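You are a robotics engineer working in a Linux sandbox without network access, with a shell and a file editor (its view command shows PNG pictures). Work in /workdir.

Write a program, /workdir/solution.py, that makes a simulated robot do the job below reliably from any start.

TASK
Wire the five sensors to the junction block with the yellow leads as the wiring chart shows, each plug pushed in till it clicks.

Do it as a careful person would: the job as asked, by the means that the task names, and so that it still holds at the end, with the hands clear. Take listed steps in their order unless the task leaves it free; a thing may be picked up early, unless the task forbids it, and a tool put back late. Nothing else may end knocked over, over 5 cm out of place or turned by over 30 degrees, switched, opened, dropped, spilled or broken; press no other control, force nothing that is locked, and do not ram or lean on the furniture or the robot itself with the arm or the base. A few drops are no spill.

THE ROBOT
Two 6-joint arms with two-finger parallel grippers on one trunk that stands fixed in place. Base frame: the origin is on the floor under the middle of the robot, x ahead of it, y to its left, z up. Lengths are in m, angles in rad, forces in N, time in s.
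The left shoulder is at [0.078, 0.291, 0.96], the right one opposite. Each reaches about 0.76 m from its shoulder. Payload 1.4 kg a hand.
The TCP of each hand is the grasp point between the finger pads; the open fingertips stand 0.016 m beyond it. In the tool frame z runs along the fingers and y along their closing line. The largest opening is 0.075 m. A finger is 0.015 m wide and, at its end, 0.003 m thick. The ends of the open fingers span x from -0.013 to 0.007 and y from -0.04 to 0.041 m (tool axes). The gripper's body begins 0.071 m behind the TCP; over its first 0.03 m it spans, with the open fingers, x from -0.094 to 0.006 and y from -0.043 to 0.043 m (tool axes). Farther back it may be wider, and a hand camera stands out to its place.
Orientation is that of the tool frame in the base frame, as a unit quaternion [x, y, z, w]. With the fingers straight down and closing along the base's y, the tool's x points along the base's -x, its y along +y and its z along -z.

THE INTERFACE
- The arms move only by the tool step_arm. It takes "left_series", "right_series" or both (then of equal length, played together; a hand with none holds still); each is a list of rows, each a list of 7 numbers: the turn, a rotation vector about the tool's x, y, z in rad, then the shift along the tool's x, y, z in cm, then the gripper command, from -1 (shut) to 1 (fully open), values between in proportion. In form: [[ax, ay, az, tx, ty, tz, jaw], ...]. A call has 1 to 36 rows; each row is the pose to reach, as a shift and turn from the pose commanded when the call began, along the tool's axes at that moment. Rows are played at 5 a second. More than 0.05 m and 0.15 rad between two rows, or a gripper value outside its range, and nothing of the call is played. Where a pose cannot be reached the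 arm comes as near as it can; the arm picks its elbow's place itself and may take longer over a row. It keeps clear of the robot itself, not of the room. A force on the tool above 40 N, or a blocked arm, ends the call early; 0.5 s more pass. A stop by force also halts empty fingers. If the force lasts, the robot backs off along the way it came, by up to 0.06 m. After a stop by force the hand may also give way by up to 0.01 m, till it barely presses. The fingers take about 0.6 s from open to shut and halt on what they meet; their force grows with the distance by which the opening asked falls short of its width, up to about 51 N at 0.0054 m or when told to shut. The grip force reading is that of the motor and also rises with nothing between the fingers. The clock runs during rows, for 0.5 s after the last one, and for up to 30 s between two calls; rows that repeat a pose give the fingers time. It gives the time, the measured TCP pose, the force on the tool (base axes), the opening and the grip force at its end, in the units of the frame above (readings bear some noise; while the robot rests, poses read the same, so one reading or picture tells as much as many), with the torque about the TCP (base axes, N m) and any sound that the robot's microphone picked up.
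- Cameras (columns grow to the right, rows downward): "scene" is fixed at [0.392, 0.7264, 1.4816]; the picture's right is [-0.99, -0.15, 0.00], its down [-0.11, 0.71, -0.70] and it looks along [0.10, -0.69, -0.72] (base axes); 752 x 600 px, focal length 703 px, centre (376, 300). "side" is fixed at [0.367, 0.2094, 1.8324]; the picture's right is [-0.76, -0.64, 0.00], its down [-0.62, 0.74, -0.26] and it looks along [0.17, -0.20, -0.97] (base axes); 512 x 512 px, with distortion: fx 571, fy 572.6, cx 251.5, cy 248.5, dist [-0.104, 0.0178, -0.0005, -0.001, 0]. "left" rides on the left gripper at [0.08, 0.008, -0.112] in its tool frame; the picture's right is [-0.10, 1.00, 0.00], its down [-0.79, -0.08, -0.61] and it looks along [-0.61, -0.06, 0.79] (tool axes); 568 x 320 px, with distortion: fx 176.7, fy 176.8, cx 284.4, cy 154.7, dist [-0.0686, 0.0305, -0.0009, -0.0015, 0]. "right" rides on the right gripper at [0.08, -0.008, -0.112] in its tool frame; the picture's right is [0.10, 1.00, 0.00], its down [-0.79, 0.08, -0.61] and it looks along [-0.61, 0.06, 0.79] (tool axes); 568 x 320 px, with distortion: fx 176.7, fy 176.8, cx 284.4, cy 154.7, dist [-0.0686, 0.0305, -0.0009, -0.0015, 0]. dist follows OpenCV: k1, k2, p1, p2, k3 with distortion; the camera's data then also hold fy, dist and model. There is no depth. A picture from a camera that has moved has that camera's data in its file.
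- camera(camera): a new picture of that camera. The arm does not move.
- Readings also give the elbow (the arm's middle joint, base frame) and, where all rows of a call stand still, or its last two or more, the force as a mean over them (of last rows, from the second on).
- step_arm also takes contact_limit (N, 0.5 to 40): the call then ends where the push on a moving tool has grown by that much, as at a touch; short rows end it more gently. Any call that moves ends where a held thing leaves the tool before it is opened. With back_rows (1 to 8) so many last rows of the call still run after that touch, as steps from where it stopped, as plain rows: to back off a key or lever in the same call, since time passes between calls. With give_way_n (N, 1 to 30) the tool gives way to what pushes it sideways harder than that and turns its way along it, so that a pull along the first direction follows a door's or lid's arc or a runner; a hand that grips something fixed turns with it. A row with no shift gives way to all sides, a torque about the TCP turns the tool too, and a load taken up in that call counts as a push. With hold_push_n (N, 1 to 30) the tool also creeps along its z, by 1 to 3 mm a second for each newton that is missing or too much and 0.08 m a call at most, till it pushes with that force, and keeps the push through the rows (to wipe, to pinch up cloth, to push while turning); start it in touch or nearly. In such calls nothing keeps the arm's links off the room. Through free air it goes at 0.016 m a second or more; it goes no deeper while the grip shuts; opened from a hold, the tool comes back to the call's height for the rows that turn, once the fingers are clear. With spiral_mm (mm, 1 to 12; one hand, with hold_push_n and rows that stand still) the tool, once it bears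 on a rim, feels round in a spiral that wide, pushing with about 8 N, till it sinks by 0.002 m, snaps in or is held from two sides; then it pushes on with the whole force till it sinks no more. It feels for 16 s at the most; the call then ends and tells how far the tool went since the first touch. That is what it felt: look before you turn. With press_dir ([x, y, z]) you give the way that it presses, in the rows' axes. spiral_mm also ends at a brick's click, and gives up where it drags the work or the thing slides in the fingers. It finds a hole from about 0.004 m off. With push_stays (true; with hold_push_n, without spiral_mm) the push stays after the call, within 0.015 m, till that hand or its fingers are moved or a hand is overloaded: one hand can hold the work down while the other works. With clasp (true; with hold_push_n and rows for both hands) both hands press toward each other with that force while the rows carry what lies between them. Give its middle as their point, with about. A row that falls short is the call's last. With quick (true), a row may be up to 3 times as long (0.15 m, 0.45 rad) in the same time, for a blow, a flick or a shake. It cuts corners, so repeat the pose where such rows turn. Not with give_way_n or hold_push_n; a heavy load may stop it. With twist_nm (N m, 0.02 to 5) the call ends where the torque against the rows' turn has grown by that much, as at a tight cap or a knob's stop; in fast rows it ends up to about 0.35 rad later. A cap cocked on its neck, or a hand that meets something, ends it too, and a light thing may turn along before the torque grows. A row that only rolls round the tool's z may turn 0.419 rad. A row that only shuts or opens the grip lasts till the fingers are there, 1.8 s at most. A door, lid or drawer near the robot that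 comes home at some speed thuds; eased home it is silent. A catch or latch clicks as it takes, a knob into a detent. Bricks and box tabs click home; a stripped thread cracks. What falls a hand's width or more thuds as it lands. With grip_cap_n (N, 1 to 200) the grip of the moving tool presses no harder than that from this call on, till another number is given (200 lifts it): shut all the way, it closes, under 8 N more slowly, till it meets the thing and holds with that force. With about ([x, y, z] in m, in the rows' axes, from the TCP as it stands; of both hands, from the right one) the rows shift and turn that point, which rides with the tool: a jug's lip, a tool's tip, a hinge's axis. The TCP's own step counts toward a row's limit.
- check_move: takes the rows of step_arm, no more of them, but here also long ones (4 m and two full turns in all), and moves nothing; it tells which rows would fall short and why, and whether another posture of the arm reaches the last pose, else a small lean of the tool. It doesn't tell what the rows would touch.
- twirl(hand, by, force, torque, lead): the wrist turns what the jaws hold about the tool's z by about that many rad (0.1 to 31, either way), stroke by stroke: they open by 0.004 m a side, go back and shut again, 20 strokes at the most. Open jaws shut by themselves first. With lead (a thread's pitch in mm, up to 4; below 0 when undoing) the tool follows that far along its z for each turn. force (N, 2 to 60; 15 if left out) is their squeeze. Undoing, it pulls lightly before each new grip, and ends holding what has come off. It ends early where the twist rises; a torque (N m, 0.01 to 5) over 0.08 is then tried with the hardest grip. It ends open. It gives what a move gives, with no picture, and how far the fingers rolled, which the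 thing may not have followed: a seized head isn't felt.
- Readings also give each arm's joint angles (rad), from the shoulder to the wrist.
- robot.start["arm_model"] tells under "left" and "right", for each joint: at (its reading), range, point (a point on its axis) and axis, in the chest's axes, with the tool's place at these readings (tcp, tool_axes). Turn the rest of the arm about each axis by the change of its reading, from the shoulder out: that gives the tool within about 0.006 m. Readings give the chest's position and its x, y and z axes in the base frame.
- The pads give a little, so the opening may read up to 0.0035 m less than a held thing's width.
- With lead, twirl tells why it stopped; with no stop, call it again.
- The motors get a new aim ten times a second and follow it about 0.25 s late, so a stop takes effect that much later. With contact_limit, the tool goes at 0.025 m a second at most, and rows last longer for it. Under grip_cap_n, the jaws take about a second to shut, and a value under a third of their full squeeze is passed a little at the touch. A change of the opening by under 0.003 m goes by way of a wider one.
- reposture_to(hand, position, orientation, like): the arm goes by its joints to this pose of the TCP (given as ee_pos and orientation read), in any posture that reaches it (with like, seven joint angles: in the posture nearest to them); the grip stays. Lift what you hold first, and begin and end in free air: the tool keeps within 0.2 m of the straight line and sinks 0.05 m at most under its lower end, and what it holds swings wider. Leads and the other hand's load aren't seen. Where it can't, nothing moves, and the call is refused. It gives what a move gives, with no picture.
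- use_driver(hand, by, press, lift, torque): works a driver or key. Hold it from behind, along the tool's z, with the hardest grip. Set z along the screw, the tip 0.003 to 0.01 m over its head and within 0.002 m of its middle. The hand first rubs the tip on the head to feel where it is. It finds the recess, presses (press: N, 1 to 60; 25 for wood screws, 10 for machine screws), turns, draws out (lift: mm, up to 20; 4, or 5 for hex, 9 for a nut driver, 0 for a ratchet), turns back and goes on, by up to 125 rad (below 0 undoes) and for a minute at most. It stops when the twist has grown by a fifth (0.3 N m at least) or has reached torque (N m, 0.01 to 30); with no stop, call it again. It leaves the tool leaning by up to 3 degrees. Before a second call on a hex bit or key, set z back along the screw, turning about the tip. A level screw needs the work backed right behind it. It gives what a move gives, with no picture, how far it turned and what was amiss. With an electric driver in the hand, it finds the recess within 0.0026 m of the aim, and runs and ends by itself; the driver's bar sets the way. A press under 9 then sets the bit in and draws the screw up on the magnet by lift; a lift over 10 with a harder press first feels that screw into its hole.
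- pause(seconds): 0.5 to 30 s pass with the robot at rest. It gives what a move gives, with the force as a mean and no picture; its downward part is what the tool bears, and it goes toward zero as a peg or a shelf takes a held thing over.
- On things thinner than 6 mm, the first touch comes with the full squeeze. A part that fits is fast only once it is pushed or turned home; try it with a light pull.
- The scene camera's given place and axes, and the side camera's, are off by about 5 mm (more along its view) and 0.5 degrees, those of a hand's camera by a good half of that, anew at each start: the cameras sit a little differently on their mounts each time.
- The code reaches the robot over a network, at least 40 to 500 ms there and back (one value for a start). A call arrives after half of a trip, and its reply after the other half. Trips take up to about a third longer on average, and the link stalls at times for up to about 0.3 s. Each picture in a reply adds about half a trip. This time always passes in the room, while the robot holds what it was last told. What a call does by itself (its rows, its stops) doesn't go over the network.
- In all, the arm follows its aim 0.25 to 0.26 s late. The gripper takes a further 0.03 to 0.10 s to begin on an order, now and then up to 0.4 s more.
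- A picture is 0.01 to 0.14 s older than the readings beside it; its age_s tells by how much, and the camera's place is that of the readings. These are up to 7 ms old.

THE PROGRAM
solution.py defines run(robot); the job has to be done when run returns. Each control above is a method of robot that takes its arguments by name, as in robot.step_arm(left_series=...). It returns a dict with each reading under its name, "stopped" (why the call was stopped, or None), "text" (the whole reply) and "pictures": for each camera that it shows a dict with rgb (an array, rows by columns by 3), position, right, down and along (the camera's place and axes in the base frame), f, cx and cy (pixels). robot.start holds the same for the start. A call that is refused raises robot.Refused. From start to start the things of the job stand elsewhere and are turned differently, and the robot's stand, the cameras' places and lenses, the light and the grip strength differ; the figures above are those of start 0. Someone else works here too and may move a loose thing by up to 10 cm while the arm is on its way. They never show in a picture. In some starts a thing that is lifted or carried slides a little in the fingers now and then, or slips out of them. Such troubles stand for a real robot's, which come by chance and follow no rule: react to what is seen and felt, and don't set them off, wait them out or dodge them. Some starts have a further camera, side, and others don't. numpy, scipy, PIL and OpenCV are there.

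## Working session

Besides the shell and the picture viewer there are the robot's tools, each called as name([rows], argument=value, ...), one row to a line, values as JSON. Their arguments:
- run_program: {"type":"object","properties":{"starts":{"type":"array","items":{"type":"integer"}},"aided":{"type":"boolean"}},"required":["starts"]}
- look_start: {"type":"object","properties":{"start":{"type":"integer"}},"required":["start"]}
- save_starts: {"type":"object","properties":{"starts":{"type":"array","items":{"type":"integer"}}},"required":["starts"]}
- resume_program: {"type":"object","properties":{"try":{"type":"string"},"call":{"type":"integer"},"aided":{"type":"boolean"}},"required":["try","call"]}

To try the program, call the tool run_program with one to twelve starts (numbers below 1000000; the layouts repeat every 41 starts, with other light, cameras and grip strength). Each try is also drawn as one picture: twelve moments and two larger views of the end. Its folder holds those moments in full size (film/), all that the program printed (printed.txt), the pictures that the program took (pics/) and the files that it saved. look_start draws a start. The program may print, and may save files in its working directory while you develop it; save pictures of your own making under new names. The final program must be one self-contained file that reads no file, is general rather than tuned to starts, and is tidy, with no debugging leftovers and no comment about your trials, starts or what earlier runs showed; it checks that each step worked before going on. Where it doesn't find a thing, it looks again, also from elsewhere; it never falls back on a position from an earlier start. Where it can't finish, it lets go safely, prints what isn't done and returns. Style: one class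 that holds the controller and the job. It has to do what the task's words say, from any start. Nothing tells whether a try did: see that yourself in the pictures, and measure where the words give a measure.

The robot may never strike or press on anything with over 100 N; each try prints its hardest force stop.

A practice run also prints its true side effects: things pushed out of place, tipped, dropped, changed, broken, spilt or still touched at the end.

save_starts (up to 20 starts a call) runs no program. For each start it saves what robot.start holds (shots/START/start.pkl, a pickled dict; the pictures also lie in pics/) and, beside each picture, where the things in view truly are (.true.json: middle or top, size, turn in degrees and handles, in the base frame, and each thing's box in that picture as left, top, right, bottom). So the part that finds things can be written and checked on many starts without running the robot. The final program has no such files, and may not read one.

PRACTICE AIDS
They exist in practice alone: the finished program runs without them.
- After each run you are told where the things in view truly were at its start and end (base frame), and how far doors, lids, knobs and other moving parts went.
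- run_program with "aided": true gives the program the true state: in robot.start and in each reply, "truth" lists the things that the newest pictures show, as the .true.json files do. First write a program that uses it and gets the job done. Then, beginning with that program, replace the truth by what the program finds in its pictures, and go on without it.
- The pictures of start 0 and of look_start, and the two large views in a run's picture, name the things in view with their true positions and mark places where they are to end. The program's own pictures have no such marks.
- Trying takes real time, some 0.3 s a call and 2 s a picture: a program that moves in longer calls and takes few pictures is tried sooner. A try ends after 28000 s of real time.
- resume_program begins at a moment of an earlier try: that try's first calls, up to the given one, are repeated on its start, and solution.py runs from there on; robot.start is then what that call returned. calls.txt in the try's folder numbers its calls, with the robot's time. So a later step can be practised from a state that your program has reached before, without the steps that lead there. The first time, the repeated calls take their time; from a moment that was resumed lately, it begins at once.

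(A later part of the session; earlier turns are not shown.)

```bash
cd /workdir && cat src/65_free.py
```

```text
    # ------------------------------------------------ a lead caught in the chart's foot

    def corner(self, side):
        """The chart's left (-1) or right (1) front corner."""
        return apply(self.chart, [side * CARD[0, 3], 0, 0])

    def snagged(self, plug):
        """The side on which a plug's cable runs into the chart's foot, or nearly so; else 0."""
        near, far = apply(np.linalg.inv(self.chart), [plug.waist, plug.other])
        side = np.sign(near[0])
        if not plug.real or not side * far[0] < CARD[0, 3] < side * near[0]:
            return 0
        return side * (np.interp(CARD[0, 3], (side * far[0], side * near[0]),
                                 (far[2], near[2])) < 0.014)

    def pointing(self, hand, spot, steepest):
        """The pose in which shut fingertips reach out to a spot; None if it is too far."""
        out = unit((spot - self.links[hand].foot) * [1, 1, 0])
        for pitch in np.arange(steepest, 0.35, -0.1):
            fingers = out * np.cos(pitch) - UP * np.sin(pitch)
            roll = np.interp(pitch, (0.4, 0.5, 0.6, 0.7), (1.2, 1, 0.3, 0))
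            rotation = turn(-HANDS[hand] * roll * fingers) @ axes(fingers, -out)
            tool = pose(rotation, spot - rotation @ (FINGER_APEX * [1, 0, 1]))
            if self.margin(hand, self.posture(hand, tool)) > 0.04:
                return tool
        return None

    def plan_touch(self, hand, chart, side):
        """The pose in which shut fingertips touch a chart by its corner; None if out of reach."""
        return self.pointing(hand, apply(chart, [side * (CARD[0, 3] - 0.018), 0.016, 0]), 0.9)

    def touch(self, hand, goal):
        """Set the fingertips on the chart in this pose; the pose before it from which they came."""
        before = shifted(goal, 0.025 * self.chart[:3, 2])
        beside = shifted(before, self.chart[:3, :3] @ [-0.12 * HANDS[hand], 0, 0.02])
        self.jaw[hand] = 0
        if self.travel(hand, beside) and self.glide(hand, before):
            self.glide(hand, goal, 0.005)
        return beside

    def plan_pull(self, hand, held, ends, other):
        """The poses that take a held plug along a line, clear of the other hand in that pose."""
        centres, radii = self.hand_balls(AJAR)
        way, options = unit((ends[1] - ends[0]) * [1, 1, 0]), []
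        for yaw, lean, tilt in itertools.product(np.linspace(-1.2, 1.2, 7),
                                                 np.linspace(-0.6, 0.6, 5), (0, -0.3, -0.6)):
            heading = turn(yaw * UP) @ way
            rotation = turn(lean * heading) @ axes(heading * np.sin(tilt) - UP * np.cos(tilt),
                                                   heading)
            tools = [pose(rotation, end - rotation @ held.pinch) for end in ends]
            apart = (distance(apply(tools[0], centres)[:, None], apply(other, centres))
                     - radii - radii[:, None]).min()
            room = min(self.room(hand, tool) for tool in tools)
            options.append((2 * abs(yaw) + abs(lean) + tilt + 100 * max(0.05 - apart, 0)
                            + 500 * max(0.006 - room, 0), tools))
            if options[-1][0] <= min(o[0] for o in options): note = (yaw, lean, tilt, apart, room)  #DEV
        self.p('plan pull', np.array(note))  #DEV
        return min(options, key=lambda option: option[0])[1]

    def haul(self, hand, goal, side):
        """Pull a held lead toward a pose; True as soon as the chart's corner follows it."""
        corner, start = self.corner(side), self.tool(hand)
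        move = between(start, goal)
        for share in np.linspace(0, 1, int(np.linalg.norm(move[:3]) / 0.02) + 2)[1:]:
            pulled = self.glide(hand, start @ nudge(share * move), 0.005) and self.holds_plug(hand)
            self.follow_chart()
            if distance(self.corner(side), corner) > 0.008:
                return True
            if not pulled:
                break
        return False

    def lean(self, hand, goal, push):
        """Push from a pose, but not so hard that the wrist counts as blocked; the force met."""
        q = self.posture(hand, goal)
        strain = self.strain(hand, q, push, np.zeros(3))
        share = min(1, 0.13 / np.abs(strain).max())
        self.glide(hand, goal, push=share * push, urge=1)
        unhindered = self.jacobian(hand, q, np.zeros(3)) @ strain
        moved = (self.tool(hand) - goal)[:3, 3]
        return np.linalg.norm(push) * np.clip(share - moved @ push / (unhindered @ push), 0, 1)

    def peel(self, hand, other, side):
        """Pull a taut lead along the chart's foot while the other hand holds the chart back.

        It ends where the lead goes slack or the chart slides aside. False if the hands can't go on.
        """
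        tool, stop = self.tool(hand), self.plan_touch(other, self.chart, side)
        if stop is None or distance(self.chart[:3, 3], self.chart_home[:3, 3]) > 0.1:
            return False
        corner, beside = self.corner(side), self.touch(other, stop)
        course, tensions = self.chart[:3, :3] @ [-0.2 * side, -0.14, 1], [0]
        for step in range(1, 50):
            way, force = unit(tool[:3, 3] - corner), min(tensions[-1] + 2, 16)
            self.lean(other, stop, -0.8 * force * way)
            tensions.append(self.lean(hand, tool, force * way))
            tool = shifted(tool, (self.tool(hand) - tool)[:3, 3] @ way / (course @ way) * course)
            self.p('peel', force, tensions[-1], distance(tool[:3, 3], corner), self.err(other, stop)[0], self.force(hand), self.opening(hand), self.room(hand, tool), way @ self.chart[:3, :3])  #DEV
            if step % 5 == 0:
                self.follow_chart()
            slack = step > 5 and max(tensions[-3:]) < 2
            able = self.holds_plug(hand) and self.room(hand, tool) > -0.005
            if slack or not able or abs((self.corner(side) - corner) @ self.chart[:3, 0]) > 0.012:
                break
        self.glide(hand, shifted(tool, -0.015 * way))
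        self.glide(other, shifted(self.tool(other), 0.03 * self.chart[:3, 2]))
        self.glide(other, beside)
        self.follow_chart()
        return able

    def work_loose(self, hand, other, side, goal):
        """Pull a held lead toward a pose and beyond; True once the chart no longer follows it."""
        for _ in range(7):
            if not self.haul(hand, goal, side):
                return self.holds_plug(hand)
            if not self.peel(hand, other, side):
                break
            self.p('peeled', 1)  #DEV
            tool = self.tool(hand)
            goal = shifted(tool, 0.06 * unit(tool[:3, 3] - self.corner(side)))
        return False

    def short_of_block(self, spot):
        """A spot, moved out if it is too near the block."""
        return spot + max(0.1 - self.on_plate(spot)[0], 0) * self.plate[:3, 0]

    def rake(self, hand, plug, side, way):
        """Sweep a plug round the chart's corner with the fingertips, till its cable runs so."""
        centre = np.r_[self.corner(side)[:2], self.table]
        length, start = distance(plug.waist, centre), unit((plug.waist - centre) * [1, 1, 0])
        start = turn(side * 0.026 / length * UP) @ start
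        tools = [self.pointing(hand, self.short_of_block(spot), 1.3)
                 for spot in centre + length * unit(np.linspace(start, way, 7))]
        self.jaw[hand] = 0
        if all(tool is not None for tool in tools) and self.travel(
                hand, shifted(tools[0], 0.04 * UP)):
            for tool in tools:
                if not self.glide(hand, tool, 0.006, push=-2 * UP):
                    break
                self.p('rake', *self.err(hand, tool), round(tool[2, 2], 2))  #DEV
            self.rise(hand, 0.04)

    def free(self, plug, side, tries):
        """Do a step toward freeing the lead of a plug beside the chart; True once it is free."""
        hand, other = sorted(HANDS, key=lambda hand: HANDS[hand] * side)
        length = distance(self.corner(side), plug.waist)
        way = turn(0.4 * side * UP) @ unit(self.chart[:3, 2] * [1, 1, 0])
        style = self.plan_grip(hand, plug, self.styles("pull"))
        self.p('FREE', self.on_plate(plug.waist), plug.way, hand, style and (style.yaw, style.tilt, style.lean, style.cost))  #DEV
        if not style or style.cost > 0.9 + 0.25 * tries:
            self.rake(hand, plug, side, way)
            return False
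        held = self.pick(hand, plug, style)
        if not held:
            return False
        rising = unit(way + 0.4 * UP)
        stop = self.plan_touch(other, shifted(self.chart, 0.02 * way), side)
        ends = self.corner(side) + np.outer([length + 0.02, length + 0.07], rising)
        first, last = self.plan_pull(hand, held, ends, self.tool(other) if stop is None else stop)
        self.p('draw', way, length)  #DEV
        self.glide(hand, shifted(first, -0.02 * rising), 0.01)
        free = self.work_loose(hand, other, side, last)
        self.park(other)
        plug.waist, plug.way = self.short_of_block(self.beneath(hand, held)), way
        socket = min(SENSORS, key=lambda s: abs(SOCKETS[s, 1] - 0.17 * HANDS[hand]))
        place = free and self.plan_place(hand, style, plug, socket)
        style = self.plan_grip(hand, plug, self.styles("pull")) or style
        goal = place.goal if place else self.grip_pose(plug, style)[0]
        self.p('freed', free, self.on_plate(plug.waist), self.on_plate(goal[:3, 3]))  #DEV
        self.moved(plug, self.lay_down(hand, held, goal, 0.02 if place else -0.01))
        return free

    def restore_chart(self, side):
        """Push a corner of the chart that was drawn forward back to where it stood."""
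        self.park_both()
        self.follow_chart()
        home = apply(self.chart_home, [side * CARD[0, 3], 0, 0])
        hand = min(HANDS, key=lambda hand: distance(self.links[hand].foot, home))
        now = self.plan_touch(hand, self.chart, side)
        before = self.plan_touch(hand, self.chart_home, side)
        drawn = (home - self.corner(side)) @ self.plate[:3, 0]
        if drawn > 0.02 and now is not None and before is not None:
            self.touch(hand, now)
            self.glide(hand, before, 0.005)
            self.glide(hand, now)
            self.park(hand)
            self.follow_chart()

    def free_leads(self):
        """Free each lead that lies caught in the chart's foot."""
        self.survey(self.inspect(), closely=False)
        plugs = self.layout.ends if self.layout and self.cameras else []
        for plug, side in [(plug, self.snagged(plug)) for plug in filter(self.snagged, plugs)]:
            for tries in range(8):
                free = self.free(plug, side, tries)
                for corner in (side, -side):
                    self.restore_chart(corner)
                self.survey(self.inspect(), closely=False)
                if free or not self.layout:
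                    break
                plug = min((end for end in self.layout.ends if end.real),
                           key=lambda end: distance(end.line.points, self.corner(side)).min()
                           + min(distance(end.waist, plug.waist), 0.04)
                           + min(distance(end.other, plug.other), 0.04))
```

```bash
cd /workdir && cat src/70_job.py
```

```text
    # ----------------------------------------------------------------------- the job

    def calibrate(self, hand, views, aside):
        """Look at the plate from three poses; True if the arm's errors have become known."""
        side = HANDS[hand]
        out = max(0.0, 0.33 - self.plate[0, 3])
        for place, z, x in (((out, (aside + 0.02) * side, 0.14), (0.3, 0, -1), (-1, 0, 0)),
                            ((out / 2, aside * side, 0.09), (0.3, 0.1 * side, -1), (0, side, 0)),
                            ((out, aside * side, 0.12), (0.7, -0.3 * side, -1), (-1, 0, 0))):
            self.travel(hand, pose(axes(z, x), apply(self.plate, place)), 0.1)
            views.append(self.look(hand))
            self.p('calibrate', hand, views[-1].fixed, np.round(views[-1].support))  #DEV
        self.stretch(hand)
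        done = sum(view.fixed for view in views) >= 2 and self.fix_fingers(views)
        self.park(hand)
        return done

    def stretch(self, hand):
        """Look at the plate's far end, which shows how the arm sags at full stretch."""
        foot = self.links[hand].foot
        out = unit((apply(self.plate, [0, -0.3 * HANDS[hand], 0]) - foot) * [1, 1, 0])
        place = (foot + 0.68 * out) * [1, 1, 0] + (self.plate[2, 3] + 0.08) * UP
        self.travel(hand, pose(axes(0.5 * out - UP, -out), place), 0.1)
        self.look(hand)
        self.p('stretch', hand, self.log[-1]['view']['fixed'], np.round(self.log[-1]['view']['support']))  #DEV

    def look_ahead(self, hand):
        """A view from a hand held high before the robot."""
        self.play(hand, [np.array([0, -0.1, 0.15, 0.9, 0, 0])] * 2)
        view = self.look(hand, fix=False)
        self.park(hand)
        return view

    def prepare(self):
        """Find the plate, calibrate the arms and cameras on it and read the chart.

        Gives what could not be found, or None.
        """
        start = {name: self.view_of(name, picture)
                 for name, picture in self.robot.start["pictures"].items()}
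        views = {hand: [start[hand]] for hand in HANDS}
        for hand in HANDS:
            self.relax(hand)
            self.park(hand)
            views[hand].append(self.look(hand, fix=False))
        fixed = [self.look(name) for name in ("scene", "side") if name in start]
        if not any(map(self.find_plate, itertools.chain(fixed, map(self.look_ahead, HANDS)))):
            return "the junction block"
        for view in fixed:
            found = self.register(view, np.diag([0.008, 0.008, 0.012] + [0.012] * 3) ** 2)
            if found:
                view.pose = self.cameras[view.name] = view.pose @ nudge(found[0])
                self.empty[view.name] = self.above_sockets(view)
        if not all(any(self.calibrate(hand, views[hand], aside) for aside in (0.14, 0.2, 0.1))
                   for hand in HANDS):
            return "the block and the fingertips in the hands' cameras"
        views = fixed + [view for hand in HANDS for view in views[hand] if view.fixed]
        if self.read_chart(views) or self.read_chart(
                views + [view for hand in HANDS for view in self.look_from(hand, 0.8, [0.1])]):
            return None
        return "the wiring chart"

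    def open_spots(self, plug, height):
        """Spots on the table beside the plate that a plug's lead is long enough for."""
        spots = apply(self.plate, [(x, y, TABLE_Z * MM + height) for x in (0.085, 0.11, 0.14, 0.17)
                                   for y in np.arange(-0.38, 0.43, 0.04)])
        return spots[distance(spots, plug.other) < LEAD * (0.88 if plug.tied else 1.2)]

    def leeway(self, hand, place):
        """A hand's room to grip a plug that is laid here and springs a little aside."""
        out = unit((place.waist - self.links[hand].foot) * [1, 1, 0])
        plugs = [Record(waist=place.waist + away * out, way=turn(angle * UP) @ place.way)
                 for angle, away in ((0.3, 0), (-0.3, 0), (0, 0.035))]
        return min(self.room(hand, self.grip_pose(plug, self.styles("plug")[0])[0])
                   for plug in plugs)

    def plan_place(self, hand, style, plug, socket):
        """A clear place where a hand can lay a plug so that it can be taken to its socket.

        With no style of grip, the plug hangs from the hand by its lead.
        """
        plain, hung = self.styles("plug")[0], style is None
        style = plain if hung else Record(**{
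            **vars(style), "lean": 0, "yaw": np.pi * round(style.yaw / np.pi),
            "tilt": np.clip(style.tilt, -0.5, 0.4)})
        places = [Record(waist=spot, way=turn(angle * UP) @ self.plate[:3, 0])
                  for spot in self.open_spots(plug, PLUG_RADIUS)
                  for angle in np.radians(np.arange(75, 286, 15))]
        places = [place for place in places if not plug.tied
                  or distance(place.waist - 0.07 * place.way, plug.other) < 0.75 * LEAD]
        if not places:
            return None
        held = self.grip_pose(places[0], plain)[1]
        able = [other for other in HANDS if self.plan_pivot(other, held, socket)]
        for place, clutter in zip(places, self.clutter(self.layout.views, places)):
            place.goal = self.grip_pose(place, style)[0]
            tangle = self.tangle(place.goal) + self.tangle(self.grip_pose(place, plain)[0])
            trip = distance(place.waist, self.mouth(socket) if hung else plug.waist)
            place.cost = ((1.5 if hung else 4) * trip + 10 * clutter + 0.4 * tangle
                          - 0.3 * place.way @ (plug.way + unit(place.waist - plug.other)))

        def surcharge(place):
            tool = self.hanging(hand, held, place.waist, HOIST) if hung else place.goal
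            if not able or self.room(hand, tool) < 0.004:
                return np.inf
            return 60 * max(0.005 - max(self.leeway(other, place) for other in able), 0)

        return cheapest(places, surcharge)

    def remote(self, plug, pushed=0.0):
        """Whether a plug, if its cable pushed it on by so much, lies too far out for a grip."""
        plug = Record(waist=plug.waist + pushed * plug.way, way=plug.way)
        square = [style for style in self.styles("shift") if abs(np.sin(style.yaw)) < 0.3]
        return self.on_plate(plug.waist)[0] > 0.15 and not any(
            self.plan_grip(hand, plug, square) for hand in HANDS)

    def plug_in(self, plug, socket, tries):
        """Take a lying plug to its socket. None if there is no way to, else whether it clicked."""
        options = []
        for hand in HANDS:
            style = self.plan_grip(hand, plug, self.styles("plug"))
            plan = style and self.plan_pivot(hand, self.grip_pose(plug, style)[1], socket)
            if plan:
                across = max(0, -HANDS[hand] * self.mouth(socket)[1])
                options.append((style.cost + plan.cost + 3 * across, hand, style))
        if not options:
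            return None
        _, hand, style = sorted(options)[tries // 4 % len(options)]
        self.p('PLUG', socket, self.on_plate(plug.waist), plug.way, (hand, style.yaw, style.tilt, style.lean))  #DEV
        held = self.pick(hand, plug, style)
        if not held:
            return False
        self.report(hand, held, 'lifted')  #DEV
        held, height = self.see_held([self.look(hand)], held), 0.02
        self.report(hand, held, 'seen')  #DEV
        plan = self.plan_pivot(hand, held, socket)
        self.p('pivot plan', plan and (int(plan.wall), plan.azimuth, plan.angle))  #DEV
        well = held.match > 0.14 and abs(distance(held.tip, held.pinch) - GRIP) < 0.006
        if plan and well and self.lift(hand, plug):
            upright, height = self.pivot(hand, held, plan), CRUISE
            held = upright or self.turned(held, plan.angle)
            if upright and self.seat(hand, upright, socket):
                self.let_go(hand)
                self.wall_misses /= 2
                self.moved(plug, self.mouth(socket))
                return True
            self.wall_misses[plan.wall] += 1
        self.put_aside(hand, held, style, plug, socket, height)
        return False

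    def put_aside(self, hand, held, style, plug, socket, height):
        """Lay down a plug that did not go in, ready for another try."""
        place = self.plan_place(hand, style, plug, socket)
        goal = place.goal if place else self.grip_pose(plug, style)[0]
        self.p('ASIDE', self.on_plate(goal[:3, 3]), self.opening(hand))  #DEV
        self.moved(plug, self.lay_down(hand, held, goal, height))

    def lift(self, hand, plug):
        """Lift a plug toward its lead's other end, so that this stays put; True if it came up."""
        tool, lead = self.tool(hand), plug.other - plug.waist
        if self.tangle(tool):
            return self.get_clear(hand, plug.other)
        slack = 0.1 * ramp(np.linalg.norm(lead), 0.3, 0.45)
        self.travel(hand, shifted(tool, 0.14 * UP + slack * unit(lead)), -np.inf)
        return self.holds_plug(hand)

    def movers(self, plug, socket, tries):
        """The hands that can move a plug toward a socket, the best first, each with its grip."""
        styles = {hand: self.plan_grip(hand, plug, self.styles("shift", tries)) for hand in HANDS}
        hands = sorted(filter(styles.get, HANDS),
                       key=lambda hand: styles[hand].cost - 2 * HANDS[hand] * SOCKETS[socket, 1])
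        return [(hand, styles[hand]) for hand in hands]

    def shift(self, plug, socket, tries):
        """Take a plug to a better place. None if there is no way to, else whether it was done."""
        for hand, style in self.movers(plug, socket, tries):
            place = self.plan_place(hand, style, plug, socket)
            if place:
                self.p('SHIFT', self.on_plate(plug.waist), repr(hand), (style.yaw, style.tilt, style.lean), self.on_plate(place.waist), place.way)  #DEV
                held = self.pick(hand, plug, style)
                if held:
                    self.moved(plug, self.lay_down(hand, held, place.goal, 0.02))
                return bool(held)
        return None

    def hanging(self, hand, held, spot, height):
        """The pose at this height from which a held plug's lead hangs down over a spot."""
        out = unit((spot - self.links[hand].foot) * [1, 1, 0])
        for pitch in np.linspace(1, 0, 6):
            rotation = axes(out * np.cos(pitch) - UP * np.sin(pitch), -out - UP)
            tool = pose(rotation, spot + height * UP + rotation @ held.way * [0.04, 0.04, 0])
            if self.room(hand, tool) > 0.005:
                break
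        return tool

    def hoist(self, hand, held, spot):
        """Raise a lead by one end till the plug at its other end hangs free, and set that down."""
        self.p('hoist', self.on_plate(spot))  #DEV
        if not self.get_clear(hand, spot):
            return False
        top, low = (self.hanging(hand, held, spot, height) for height in (HOIST, 0.7 * HOIST))
        if not self.feel(hand, [self.tool(hand, q) for q in self.route(hand, top, -np.inf)]):
            return False
        self.look('scene', tag='top')  #DEV
        self.travel(hand, low)
        self.look('scene', tag='down')  #DEV
        return True

    def rehang(self, plug, socket, tries):
        """Move a plug by hanging it from its mate. None if there is no way to, else if it went."""
        mate = plug.mate
        if plug.tied or not mate:
            return mate and self.replug(plug, socket)
        for hand, style in self.movers(mate, socket, tries):
            place = self.plan_place(hand, None, plug, socket)
            if place:
                self.p('REHANG', self.on_plate(plug.waist), repr(hand), self.on_plate(mate.waist))  #DEV
                held = self.pick(hand, mate, style)
                if not held:
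                    return False
                done = self.hoist(hand, held, place.waist)
                if done:
                    self.moved(plug, place.waist)
                mate.other = plug.waist
                self.put_aside(hand, held, style, mate, self.wiring[socket], 0.02)
                return done
        return None

    def replug(self, plug, socket):
        """Hang a plug from its seated mate, which comes out of its socket for that time."""
        mate = plug.mate
        grip = self.plan_regrip(mate.socket, self.mouth(socket))
        place = grip and self.plan_place(grip[0], None, plug, socket)
        if not place:
            return None
        hand, held, _ = grip
        self.at_mouth = mate.waist; self.p('REPLUG', self.on_plate(plug.waist), repr(hand), mate.socket)  #DEV
        if not (self.regrip(*grip) and self.draw_out(*grip)):
            self.tugged.add(mate.socket)
            self.let_go(hand)
            return False
        self.seated.remove(mate.socket)
        self.sounds = []
        done = self.hoist(hand, held, place.waist)
        self.report(hand, held, 'drawn')  #DEV
        if not self.seat(hand, held, mate.socket):
            mate.way, mate.other = -self.plate[:3, 0], place.waist
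            self.put_aside(hand, held, self.styles("plug")[0], mate, mate.socket, CRUISE)
            return False
        self.let_go(hand)
        if done:
            self.expect(place.waist, mate.socket)
        return done

    def plan_drag(self, hand, plug, spot, styles):
        """The pose to which to pull a spot of a plug's cable, so that it follows into the open."""
        places = []
        for waist in self.open_spots(plug, CABLE_RADIUS):
            way = unit((plug.waist - waist) * [1, 1, 0])
            pull = distance(plug.waist, waist) - spot.length
            end = self.on_plate(waist + spot.length * way)
            if pull > 0.03:
                places.append(Record(waist=waist, way=way, cost=abs(end[0] - 0.11) + 0.25 * pull))
        for place in sorted(places, key=lambda place: place.cost)[:12]:
            style = self.plan_grip(hand, place, styles)
            if style:
                return self.grip_pose(place, style)[0]
        return None

    def drag(self, plug, _, tries):
        """Pull a plug out by its cable. None if there is no way to, else whether it was done."""
        line = plug.line.points
        spots = [Record(waist=line[k], way=unit(line[k - 1] - line[k + 1]),
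                        length=distance(line[k], plug.waist), missed=0)
                 for k in range(2 + tries % 3, len(line) - 1, 3)]
        if plug.line.cost > 14:
            return None
        costs = self.clutter(self.layout.views, spots) + [2 * spot.length for spot in spots]
        for index, hand in itertools.product(np.argsort(costs), HANDS):
            style = self.plan_grip(hand, spots[index], self.styles("cable"))
            goal = style and self.plan_drag(hand, plug, spots[index], [
                other for other in self.styles("cable") if abs(other.yaw - style.yaw) < 1.6])
            if goal is not None:
                self.p('DRAG', self.on_plate(plug.waist), hand, style, self.on_plate(spots[index].waist), self.on_plate(goal[:3, 3]))  #DEV
                held = self.pick_cable(hand, spots[index], style)
                if held:
                    place = self.lay_down(hand, held, goal, -0.01)
                    self.moved(plug, place + spots[index].length * unit(plug.waist - place))
                return bool(held)
        return None

    def next_sensor(self, plugs):
        """The sensor to wire next if these plugs are to go in in turn.

        On each side the inner sensors come first. The side is one that the first lead reaches into,
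        and such that the loops of the finished leads leave the most plugs in the open.
        """
        plain = self.styles("plug")[0]
        grips = [self.grip_pose(plug, plain)[0] for plug in plugs]
        sensors = sorted(set(SENSORS) - self.seated, key=lambda s: abs(SOCKETS[s, 1]))
        orders = [order for order in itertools.permutations(sensors) if all(
            SOCKETS[a, 1] / SOCKETS[b, 1] < 1 for a, b in itertools.combinations(order, 2))]
        lead = self.on_plate([plugs[0].waist, plugs[0].other])[:, 1]
        short = ramp(np.outer(np.sign(SOCKETS[:, 1]), lead).max(1), 0, -0.12)
        return min(orders, key=lambda order: 4 * short[order[0]] + sum(
            self.tangle(grip, order[:k // 2]) for k, grip in enumerate(grips)))[0]

    @staticmethod
    def mate_of(end, guess):
        """An end's mate, or in the guessed place a stand-in for one that isn't seen."""
        return end.mate or Record(waist=guess, way=np.zeros(3), socket=None, real=False, mate=end,
                                  other=end.waist, tied=end.socket is not None)

    def next_plugs(self):
        """The plugs that may go in next, each with its socket.

        A begun lead is finished first. Then follows a lead with a hidden end, the lead that was
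        moved last, for it lies on top, or else the one nearest to the block.
        """
        plugs = [end for end in self.layout.ends if end.real and end.socket is None]
        begun = [(end, self.wiring[end.socket]) for end in self.layout.ends
                 if end.socket is not None]
        if begun or not plugs:
            ends = [(self.mate_of(end, self.mouth(socket)), socket) for end, socket in begun]
            return [end for end in ends if end[0].socket is None]
        plugs.sort(key=lambda plug: (not plug.mate) * np.sign(plug.doubt - 5)
                   + np.sum(np.abs(self.on_plate([plug.waist, plug.other])) @ [1, 0.25, 0])
                   + 10 * distance([plug.waist, plug.other], self.handled).min(initial=0.05))
        first, sensor = plugs[0], self.next_sensor(plugs)
        lead = sorted((first, self.mate_of(first, first.waist - LEAD * first.way)),
                      key=lambda plug: plug.waist[1] * SOCKETS[sensor, 1])
        return list(zip(lead, (self.wiring[sensor], sensor)))

    def steps_before(self, plug, last, tries):
        """What should be done to a plug before anything more of its lead is plugged in."""
        if not plug.real:
            return [self.rehang] if plug.tied or tries < 6 else []
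        if plug.tied:
            # Where it is unclear which plug ends a begun lead, laying it apart helps to tell.
            unclear = plug.mate.margin < 4 - tries / 4
            return [self.shift, self.rehang][tries > 1:] if unclear else []
        if tries < 6 and self.remote(plug):
            return [self.rehang]
        return [self.shift] if tries < 6 and last and self.remote(plug, pushed=0.12) else []

    def advance(self, history, failures):
        """Do one step toward the next click; which it was, and whether it worked.

        The history holds the same of the steps since the last click: what was of no use comes last.
        """
        def cost(step, first, each):
            return first + each * sum(1 if done else 1.3 for old, done in history if old == step)

        tries, ends = len(history), self.next_plugs()[::-1 if failures // 6 % 2 else 1]
        costs = {self.plug_in: -1 if failures % 5 < 2 else 100, self.shift: cost(self.shift, 0, 1),
                 self.rehang: cost(self.rehang, 2.4, 2), self.drag: cost(self.drag, 3.5, 2)}
        steps = [(step, end) for end in ends
                 for step in self.steps_before(end[0], end is ends[-1], tries)]
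        steps += [(step, end) for end in ends if end[0].real
                  for step in sorted(costs, key=costs.get)]
        for step, (plug, socket) in steps:
            done = step(plug, socket, tries)
            if done is not None:
                return step, done
        return None, False

    def plug_all(self):
        """Plug in lead after lead, for as long as that makes headway; True once all are in."""
        history, failures, most = [], 0, len(self.seated)
        views = self.inspect()
        while len(history) < 24 and len(self.seated) < len(SOCKETS):
            self.survey(views, closely=failures > 1)
            step, done = self.advance(history, failures) if self.layout else (None, False)
            failures = 0 if done else failures + 1
            views = self.inspect()
            history = [] if len(self.seated) > most else history + [(step, done)]
            most = max(most, len(self.seated))
        return len(self.seated) == len(SOCKETS)

    def wire(self):
        """Plug in all leads, and push home again what may have been tugged at meanwhile."""
        rounds = 0
        while self.plug_all() and self.tugged and rounds < 3:
            for socket in sorted(self.tugged, key=lambda s: SOCKETS[s, 1]):
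                self.press_again(socket)
            rounds += 1

    def withdraw(self):
        """Put down what the hands still hold, and park them."""
        for hand in HANDS:
            if self.plate is not None and not self.parked(hand):
                self.relax(hand)
                if self.jaw[hand] <= PINCH:
                    tool = self.tool(hand)
                    self.glide(hand, shifted(tool, (self.table + 0.02 - tool[2, 3]) * UP),
                               contact_limit=15)
                self.let_go(hand)
            self.park(hand)

    def work(self):
        """Do the job, and say what is left of it."""
        try:
            missing = self.prepare()
            if missing:
                print(f"Could not make out {missing}.")
            else:
                self.free_leads()
                self.wire()
        except self.robot.Refused as refusal:
            print(f"The robot refused a move: {refusal}")
            with contextlib.suppress(self.robot.Refused):
                self.withdraw()
        left = [name for socket, name in enumerate(NAMES) if socket not in self.seated]
        print(f"Not plugged in: {', '.join(left)}." if left else "All five sensors are wired.")


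def run(robot):
    Wiring(robot).work()
```

```bash
cd /workdir && cat src/50_hand.py
```

```text
    # ------------------------------------------------------------- picking a plug

    def grip_pose(self, plug, style):
        """The pose that grips a lying plug with the fingertips down, and how it is then held."""
        heading = turn(style.yaw * UP) @ plug.way
        rotation = turn(style.lean * heading) @ axes(
            heading * np.sin(style.tilt) - UP * np.cos(style.tilt), heading)
        point = plug.waist + (WAIST - style.back) * plug.way
        corners = np.vstack([(FINGER[:3] + [-style.toe, style.radius + MM, MM]) * [1, side, 1]
                             for side in (1, -1)]) @ rotation.T + point
        depth = ((corners[:, 2] - self.ground(corners)) / rotation[2, 2]).max()
        pinch = np.array([style.toe, 0, depth])
        way = rotation.T @ heading * np.sign(np.cos(style.yaw))
        return (pose(rotation, point - rotation @ pinch),
                Record(pinch=pinch, way=way, tip=pinch + style.back * way))

    @staticmethod
    def styles(kind, tries=0):
        """Ways to grip, the best first: to "plug" in, "shift" or "pull" a plug, or a "cable"."""
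        yaws, leans = np.array([0, 0.25, -0.25]), np.array([0, 0.13, -0.13, 0.26, -0.26])
        tilts, back, radius, toe = (0.35, 0.25, 0.12), GRIP, PLUG_RADIUS, 0
        if kind != "plug":
            yaws = np.linspace(-1, 1, 9)
            yaws = yaws if kind == "pull" else np.r_[yaws, yaws + np.pi]
            tilts, back, radius, toe = (0, 0.4, -0.3, -0.55, -0.8), WAIST, CABLE_RADIUS, -0.006
        if kind in ("shift", "pull"):
            leans, radius = np.r_[leans, 0.38, -0.38], PLUG_RADIUS
            back = (WAIST, 0.017, 0.036)[tries % 3]
        styles = [Record(yaw=yaw, tilt=tilt, lean=lean, back=back, radius=radius, toe=toe * tilt,
                         cost=1.5 * abs(np.sin(yaw)) + 1.5 * abs(lean) + abs(tilt - tilts[0]))
                  for yaw, tilt, lean in itertools.product(yaws, tilts, leans)]
        return sorted(styles, key=lambda style: style.cost)

    def plan_grip(self, hand, plug, styles):
        """The best of these ways to grip that has room and some reach to spare, or None."""
        def surcharge(style):
            tool, held = self.grip_pose(plug, style)
            if held.pinch[2] > 0.0152 or any(self.room(hand, shifted(tool, up * UP)) < 0.003
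                                             for up in (0, 0.03)):
                return np.inf
            return 3 * max(0.15 - self.margin(hand, self.posture(hand, tool)), 0)

        near = distance(plug.waist[:2], self.links[hand].foot[:2]) < 0.75
        return cheapest(styles, surcharge) if near else None

    def opening(self, hand):
        return self.reading[hand + "_opening"]

    def holds_plug(self, hand):
        return 0.011 < self.opening(hand) < 0.0142

    def lower(self, hand, goal):
        """Bring the fingertips down in this pose till they touch the table; the pose there."""
        self.settle(hand, shifted(goal, 0.013 * UP), np.zeros(3), (0.0015, 0.0015, 0.004))
        for depth in (0.003, 0.006, 0.009, 0.012):
            self.glide(hand, shifted(goal, -depth * UP), 0.004, urge=1.3)
            height = self.tool(hand)[2, 3] - goal[2, 3]
            if height + depth > 0.0025:
                break
        if height > 0.0025:
            # A finger stands on a cable or on the plate's edge: draw it in and go on down.
            self.p('high', *self.err(hand, goal))  #DEV
            self.glide(hand, shifted(goal, height * UP), urge=0.5)
            self.set_jaw(hand, self.jaw[hand] - 0.006, grip_cap_n=GENTLE)
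            self.glide(hand, shifted(goal, -0.002 * UP), 0.003, urge=1)
        self.p('landed', *self.err(hand, goal), self.force(hand))  #DEV
        return shifted(goal, min(height, 0) * UP)

    def approach(self, hand, thing, style, fit):
        """Set the open fingers down around a plug or a cable, guided by the hand's camera.

        Gives the pose there, or None.
        """
        def goal(height):
            return shifted(self.grip_pose(thing, style)[0], height * UP)

        # Shut, the fingers pass the loops without getting one between them.
        wide = (AJAR + 0.016 * abs(np.sin(style.yaw))) / abs(np.cos(style.yaw))
        self.jaw[hand] = 0 if self.seated else wide
        if not self.travel(hand, shifted(goal(0.06), -0.016 * turn(style.yaw * UP) @ thing.way)):
            return None
        planned = thing.way
        for height, reach, swing in ((0.025, 0.014, np.pi), (0.013, 0.006, 0.3)):
            view = self.look(hand)
            seen = fit(view, thing.waist, thing.way, reach, swing, 9000)
            self.p('pick fit', self.on_plate(seen.waist), seen.way, seen.match)  #DEV
            if seen.match < 0.25:
                thing.missed += 1
                return None
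            if not view.fixed:
                seen.waist = self.fix_height(view, seen.waist, thing.waist)
            thing.waist, thing.way, thing.checked, thing.missed = seen.waist, seen.way, True, 0
            if thing.way @ planned < 0.8 or self.room(hand, goal(0)) < -0.002:
                return None
            self.glide(hand, goal(height))
            if self.jaw[hand] < wide:
                self.set_jaw(hand, wide, rows=1, grip_cap_n=FIRM)
        if (wide - AJAR) * abs(style.lean) > 0.003:
            # Wide open, the lower finger of a leaning hand meets the table too early.
            self.lower(hand, goal((wide - AJAR) * abs(style.lean) / 2))
            self.set_jaw(hand, AJAR, rows=4, grip_cap_n=GENTLE)
        return self.lower(hand, goal(0))

    def pick(self, hand, plug, style):
        """Grip a lying plug; how it is held, or None."""
        landed = self.approach(hand, plug, style, self.fit_plug)
        if landed is None:
            return None
        goal, held = self.grip_pose(plug, style)
        if abs(style.lean) > 0.2:
            # The lower finger of a leaning hand rises as it shuts, so the hand has to follow down.
            self.glide(hand, landed, push=-7 * abs(style.lean) * UP, urge=1)
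            self.p('pushed', *self.err(hand, goal))  #DEV
        self.set_jaw(hand, PINCH, rows=6, grip_cap_n=GENTLE)
        self.p('gentle', self.opening(hand), *self.err(hand, goal))  #DEV
        self.set_jaw(hand, PINCH, rows=3, grip_cap_n=FIRM)
        self.p('shut', self.opening(hand), self.reading[hand + '_gripper_force'], *self.err(hand, goal))  #DEV
        if not self.holds_plug(hand):
            self.let_go(hand)
            return None
        held.tip = held.tip + held.way * ((goal - self.tool(hand))[:3, 3] @ plug.way)
        self.rise(hand, 0.032)
        return held

    def pick_cable(self, hand, spot, style):
        """Grip a cable that lies on the table; how it is held, or None."""
        goal = self.approach(hand, spot, style, self.fit_cable)
        if goal is None:
            return None
        self.glide(hand, goal, push=-2 * UP, urge=1)
        self.set_jaw(hand, 0, rows=6, grip_cap_n=2 * GENTLE)
        self.glide(hand, shifted(goal, 0.02 * UP), 0.01)
        self.p('cable', self.opening(hand)); self.look(hand, False)  #DEV
        if self.opening(hand) < MM:
            self.let_go(hand)
            return None
        return self.grip_pose(spot, style)[1]

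    def beneath(self, hand, held):
        """Where a held plug would lie on the table straight below."""
        return np.r_[apply(self.tool(hand), held.pinch)[:2], self.table + PLUG_RADIUS]

    def lay_down(self, hand, held, goal, height):
        """Put what the hand holds on the table, in a pose as for gripping it there.

        Gives where a plug then lies, also if it has slipped out before.
        """
        goal = shifted(goal, max(self.table + 0.004 - apply(goal, held.tip)[2], MM) * UP)
        if (self.opening(hand) > self.jaw[hand] + 0.002
                and self.travel(hand, shifted(goal, 0.025 * UP), height)):
            self.glide(hand, goal, 0.008)
        place = self.beneath(hand, held)
        self.let_go(hand)
        return place

    def moved(self, plug, place):
        """Note where a plug has got to."""
        plug.waist, plug.checked, self.handled = place, False, place

    def let_go(self, hand):
        self.pull[hand] = np.zeros(6)
        self.glide(hand, self.tool(hand), urge=1)
        self.set_jaw(hand, max(AJAR, self.opening(hand) + 0.012), rows=3, grip_cap_n=FIRM)
        self.rise(hand, 0.04)

    # ------------------------------------------------- turning a plug and plugging it in

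    def holding(self, held, tip, azimuth, slant=0.0):
        """The tool's pose with a held plug's tip here and its tail slanting away by so much."""
        out = turn(azimuth * UP) @ self.plate[:3, 0]
        tilt = self.angle(held) - slant
        rotation = axes(out * np.sin(tilt) - UP * np.cos(tilt), -out)
        return pose(rotation, tip - rotation @ held.tip)

    @staticmethod
    def angle(held):
        """The angle between a held plug and the fingers."""
        return np.arctan2(held.way[0], held.way[2])

    @staticmethod
    def turned(held, angle):
        """The held plug once it has turned in the fingers to this angle."""
        way = np.array([np.sin(angle), 0, np.cos(angle)])
        centre = held.pinch - 0.0015 * held.way
        return Record(pinch=centre + 0.0015 * way, way=way,
                      tip=centre + way * np.linalg.norm(held.tip - centre))

    def plan_seat(self, hand, held, socket):
        """The best azimuth from which to plug in, or None."""
        options = []
        for azimuth in np.arange(-1.6, 1.61, 0.2):
            tool = self.holding(held, self.mouth(socket), azimuth)
            room = min(self.room(hand, shifted(tool, -PIN * UP), -15 * UP, held.tip),
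                       self.room(hand, shifted(tool, 0.03 * UP)))
            if room > 0.002:
                options.append(Record(azimuth=azimuth,
                                      cost=0.5 * abs(azimuth) + 100 * max(0.012 - room, 0)))
        return min(options, key=lambda option: option.cost, default=None)

    def pivot_pose(self, held, plan, slant):
        """The pose in which the held plug touches the wall at this slant."""
        clear = max(PIN_RADIUS * np.cos(slant), PLUG_RADIUS * np.cos(slant) - PIN * np.sin(slant))
        return self.holding(self.turned(held, plan.angle + slant),
                            plan.spot + clear * self.plate[:3, 0], plan.azimuth, slant)

    def plan_pivot(self, hand, held, socket):
        """Where and how far to turn a held plug so that it can go into this socket, or None."""
        def surcharge(plan):
            tools = [self.pivot_pose(held, plan, slant)
                     for slant in (self.angle(held) - plan.angle, 0.1)]
            if any(self.room(hand, tool, -3 * self.plate[:3, 0], held.tip) < 0.002
                   for tool in tools):
                return np.inf
            return 1.5 * max(0.5 - self.elbow(hand, self.posture(hand, tools[0])), 0)

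        apart = np.abs(WALLS[:, 1] - SOCKETS[socket, 1])
        walls, tolls = np.flatnonzero(apart < 0.2), 1.5 * apart + 0.5 * self.wall_misses
        for other in self.seated:
            tolls += 0.5 * np.exp(-((WALLS[:, 1] - SOCKETS[other, 1]) / 0.06) ** 2)
        plans = []
        for angle in (0.6, 0.48, 0.38, 0.28, 0.18):
            seat = self.plan_seat(hand, self.turned(held, angle + 0.05), socket)
            for wall, azimuth in itertools.product(walls, (0, 0.25, -0.25) if seat else ()):
                cost = seat.cost + abs(angle - 0.4) + 2 * abs(azimuth) + tolls[wall]
                plans.append(Record(wall=wall, spot=apply(self.plate, WALLS[wall]),
                                    azimuth=azimuth, angle=angle, cost=cost))
        return cheapest(plans, surcharge)

    def pivot(self, hand, held, plan):
        """Stand the plug upright in a light grip by pressing it against a wall; how it is held."""
        out, slant = turn(plan.azimuth * UP) @ self.plate[:3, 0], self.angle(held) - plan.angle
        start = self.pivot_pose(held, plan, slant)
        if not self.travel(hand, shifted(start, 0.012 * out + 0.01 * UP)):
            return None
        self.look(hand)
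        if not self.holds_plug(hand):
            return None
        self.settle(hand, shifted(start, 0.003 * out), held.tip, (0.004, 0.004, 0.002), 2)
        # The grip is harder on a plug that is held by two of its edges, and after misses.
        harder = 2 * (self.opening(hand) > 0.013) + float(self.wall_misses.sum())
        least = min(LIGHT + harder, GENTLE)
        self.set_jaw(hand, PINCH, rows=4, grip_cap_n=least)
        flat, gaps = apply(self.pivot_pose(held, plan, 0), held.pinch), [1, 1]
        for push in (*np.arange(0.8, 6.3, 0.6), 7.2, 8.4, 9.6):
            slant = max(slant - 0.3, 0)
            grip = max(least, float(np.interp(push, (3.2, 3.8, 7.2), (LIGHT, 4.5, GENTLE))))
            if not (self.glide(hand, self.pivot_pose(held, plan, slant), 0.003, -push * out,
                               held.tip, grip_cap_n=grip) and self.holds_plug(hand)):
                break
            gaps.append((apply(self.tool(hand), held.pinch) - flat) @ out)
            if gaps[-1] < -0.0043 or (gaps[-1] < 0.0005 and gaps[-2] - gaps[-1] < 0.0012):
                break
        self.p('pivot', push, np.round(1000 * np.array(gaps[2:]), 1), self.reading[hand + '_gripper_force'])  #DEV
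        self.set_jaw(hand, 0 if self.holds_plug(hand) else PINCH, rows=3, grip_cap_n=FIRM)
        view = self.look(hand, fix=False)
        wall = self.surface(view, plan.spot, self.plate[:3, 0])
        self.report(hand, self.turned(held, plan.angle), 'flat')  #DEV
        self.glide(hand, shifted(self.tool(hand), 0.006 * out), 0.01)
        self.glide(hand, shifted(self.tool(hand), 0.006 * out + 0.04 * UP))
        if not self.holds_plug(hand) or gaps[-1] > 0.005:
            return None
        return self.report(hand, self.see_held([view, self.look(hand)], self.turned(held, plan.angle), wall), 'walled' if wall else 'unwalled')  #DEV
        return self.see_held([view, self.look(hand)], self.turned(held, plan.angle), wall)

    def press(self, hand, held, tool, force, nod=0, roll=0):
        """Push the held plug down where it stands, rocked out of this pose; its tip's height."""
        rock = nod * tool[:3, 1] + roll * np.cross(tool[:3, 1], UP)
        for share in (1, 0.6, 0.3, 0):
            rotation = turn(share * rock) @ tool[:3, :3]
            goal = pose(rotation, apply(self.tool(hand), held.tip) - rotation @ held.tip)
            if self.elbow(hand, self.posture(hand, goal)) > 0.3:
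                break
        self.glide(hand, goal, 0.002, -force * UP, held.tip, urge=1)
        self.p('press', force, np.round(1000 * (apply(self.tool(hand), held.tip) - self.at_mouth), 1), self.force(hand))  #DEV
        return apply(self.tool(hand), held.tip)[2]

    def push_home(self, hand, held, tool):
        """Lower the plug from over its socket, push it in and rock it.

        True once it clicks, None if it goes down beside the socket.
        """
        heard, top = len(self.sounds), apply(tool, held.tip)
        for _ in range(3):
            self.settle(hand, shifted(tool, 0.004 * UP), held.tip, (0.0007, 0.0007, 0.002), 3)
            self.look(hand)
            if distance(apply(self.tool(hand), held.tip)[:2], top[:2]) < MM:
                break
        self.glide(hand, shifted(tool, -0.002 * UP), 0.002, urge=1)
        self.look(hand, False); self.report(hand, held, 'touch')  #DEV
        depths = []
        for push in PUSHES:
            depths.append(top[2] - self.press(hand, held, tool, *push))
            on_rim = len(depths) == 3 and depths[2] < min(0.005, depths[0] + 0.002)
            clicked, beside = "snap" in self.sounds[heard:], depths[-1] > 0.014 + 0.0004 * push[0]
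            if clicked or on_rim or beside or not self.holds_plug(hand):
                break
        if not clicked: self.look(hand, False); self.report(hand, held, 'failed')  #DEV
        self.press(hand, held, tool, 19 if clicked else 1)
        return "snap" in self.sounds[heard:] or (None if beside else False)

    def seat(self, hand, held, socket):
        """Plug in an upright plug, feeling around if its pin misses the hole; True if it clicks."""
        def over(plan, ahead, aside):
            tool = self.holding(held, self.mouth(socket), plan.azimuth)
            return shifted(tool, (ahead * np.cross(tool[:3, 1], UP) + aside * tool[:3, 1]) * MM)

        self.at_mouth = self.mouth(socket)  #DEV
        for height, *offset in ((0.1, 0, 0), (0, -2, 0), (0, 2, 0), (CRUISE, 0, 0), (0, -4, 0),
                                (0, 0, 2), (0, 0, -2)):
            plan = self.plan_seat(hand, held, socket)
            if not plan:
                break
            tool = over(plan, *offset)
            near = distance(tool[:2, 3], self.tool(hand)[:2, 3]) < 0.045
            if not self.travel(hand, shifted(tool, 0.02 * UP), height if near else CRUISE):
                break
            views = [self.look(hand)]
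            self.settle(hand, shifted(tool, 0.008 * UP), held.tip, 0.003, 2)
            seen = self.see_slip(views + [self.look(hand)], held)
            if not (seen and self.holds_plug(hand)):
                break
            if seen is not held:
                held, plan = seen, self.plan_seat(hand, seen, socket)
                if not plan:
                    break
                tool = over(plan, 0, 0)
                self.glide(hand, shifted(tool, 0.01 * UP))
            clicked = self.push_home(hand, held, tool)
            if clicked:
                self.seated.add(socket)
                return True
            if not self.holds_plug(hand):
                # The plug may have stayed half in its socket.
                self.p('HALFIN')  #DEV
                self.let_go(hand)
                if self.regrip(hand, held, shifted(tool, -PIN * UP)):
                    self.draw_out(hand, held, tool)
                break
            self.glide(hand, shifted(self.tool(hand), 0.02 * UP), 0.005)
            if clicked is None:
                break
        return False

    def plan_regrip(self, socket, side):
        """How to grip a seated plug, if possible with the hand nearer to a place; or None."""
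        lying = Record(waist=apply(self.plate, [0.1, 0, TABLE_Z * MM + PLUG_RADIUS]),
                       way=self.plate[:3, 0])
        picked = self.grip_pose(lying, self.styles("plug")[0])[1]
        for hand, angle in itertools.product(
                sorted(HANDS, key=lambda hand: distance(self.links[hand].foot, side)),
                (0.4, 0.25, 0.6)):
            held = self.turned(picked, angle)
            plan = self.plan_seat(hand, held, socket)
            if plan:
                return hand, held, self.holding(held, self.mouth(socket) - PIN * UP, plan.azimuth)
        return None

    def regrip(self, hand, held, tool):
        """Grip a plug that stands in a socket, in this pose; True if it is held."""
        self.park(max(HANDS, key=lambda other: other != hand))
        self.jaw[hand] = AJAR
        if not self.travel(hand, shifted(tool, 0.05 * UP)):
            return False
        for height in (0.03, 0):
            self.look(hand)
            self.glide(hand, shifted(tool, height * UP), 0.01)
            self.settle(hand, shifted(tool, height * UP), held.pinch, 0.002, 2)
        self.p('around', *self.err(hand, tool), self.force(hand))  #DEV
        self.set_jaw(hand, 0, rows=4, grip_cap_n=FIRM)
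        self.p('gripped', self.opening(hand), *self.err(hand, tool), self.force(hand))  #DEV
        return self.opening(hand) > 0.011

    def draw_out(self, hand, held, tool):
        """Pull the held plug out of its socket, rocking it; True once it is out."""
        low = apply(self.tool(hand), held.tip)[2]
        out = any(self.press(hand, held, tool, -force, *rock) > low + 0.015
                  for force, *rock in PUSHES[1:])
        self.glide(hand, self.tool(hand), urge=1)
        return out and self.holds_plug(hand)

    def press_again(self, socket):
        """Push a seated plug home once more, for a tug may have raised it."""
        grip = self.plan_regrip(socket, self.mouth(socket))
        if grip:
            self.at_mouth = self.mouth(socket); self.p('AGAIN', socket, grip[0])  #DEV
            if self.regrip(*grip):
                self.tugged.remove(socket)
                for push in PUSHES[3:]:
                    self.press(*grip, *push)
            self.let_go(grip[0])
            self.get_clear(grip[0], self.mouth(socket))
```

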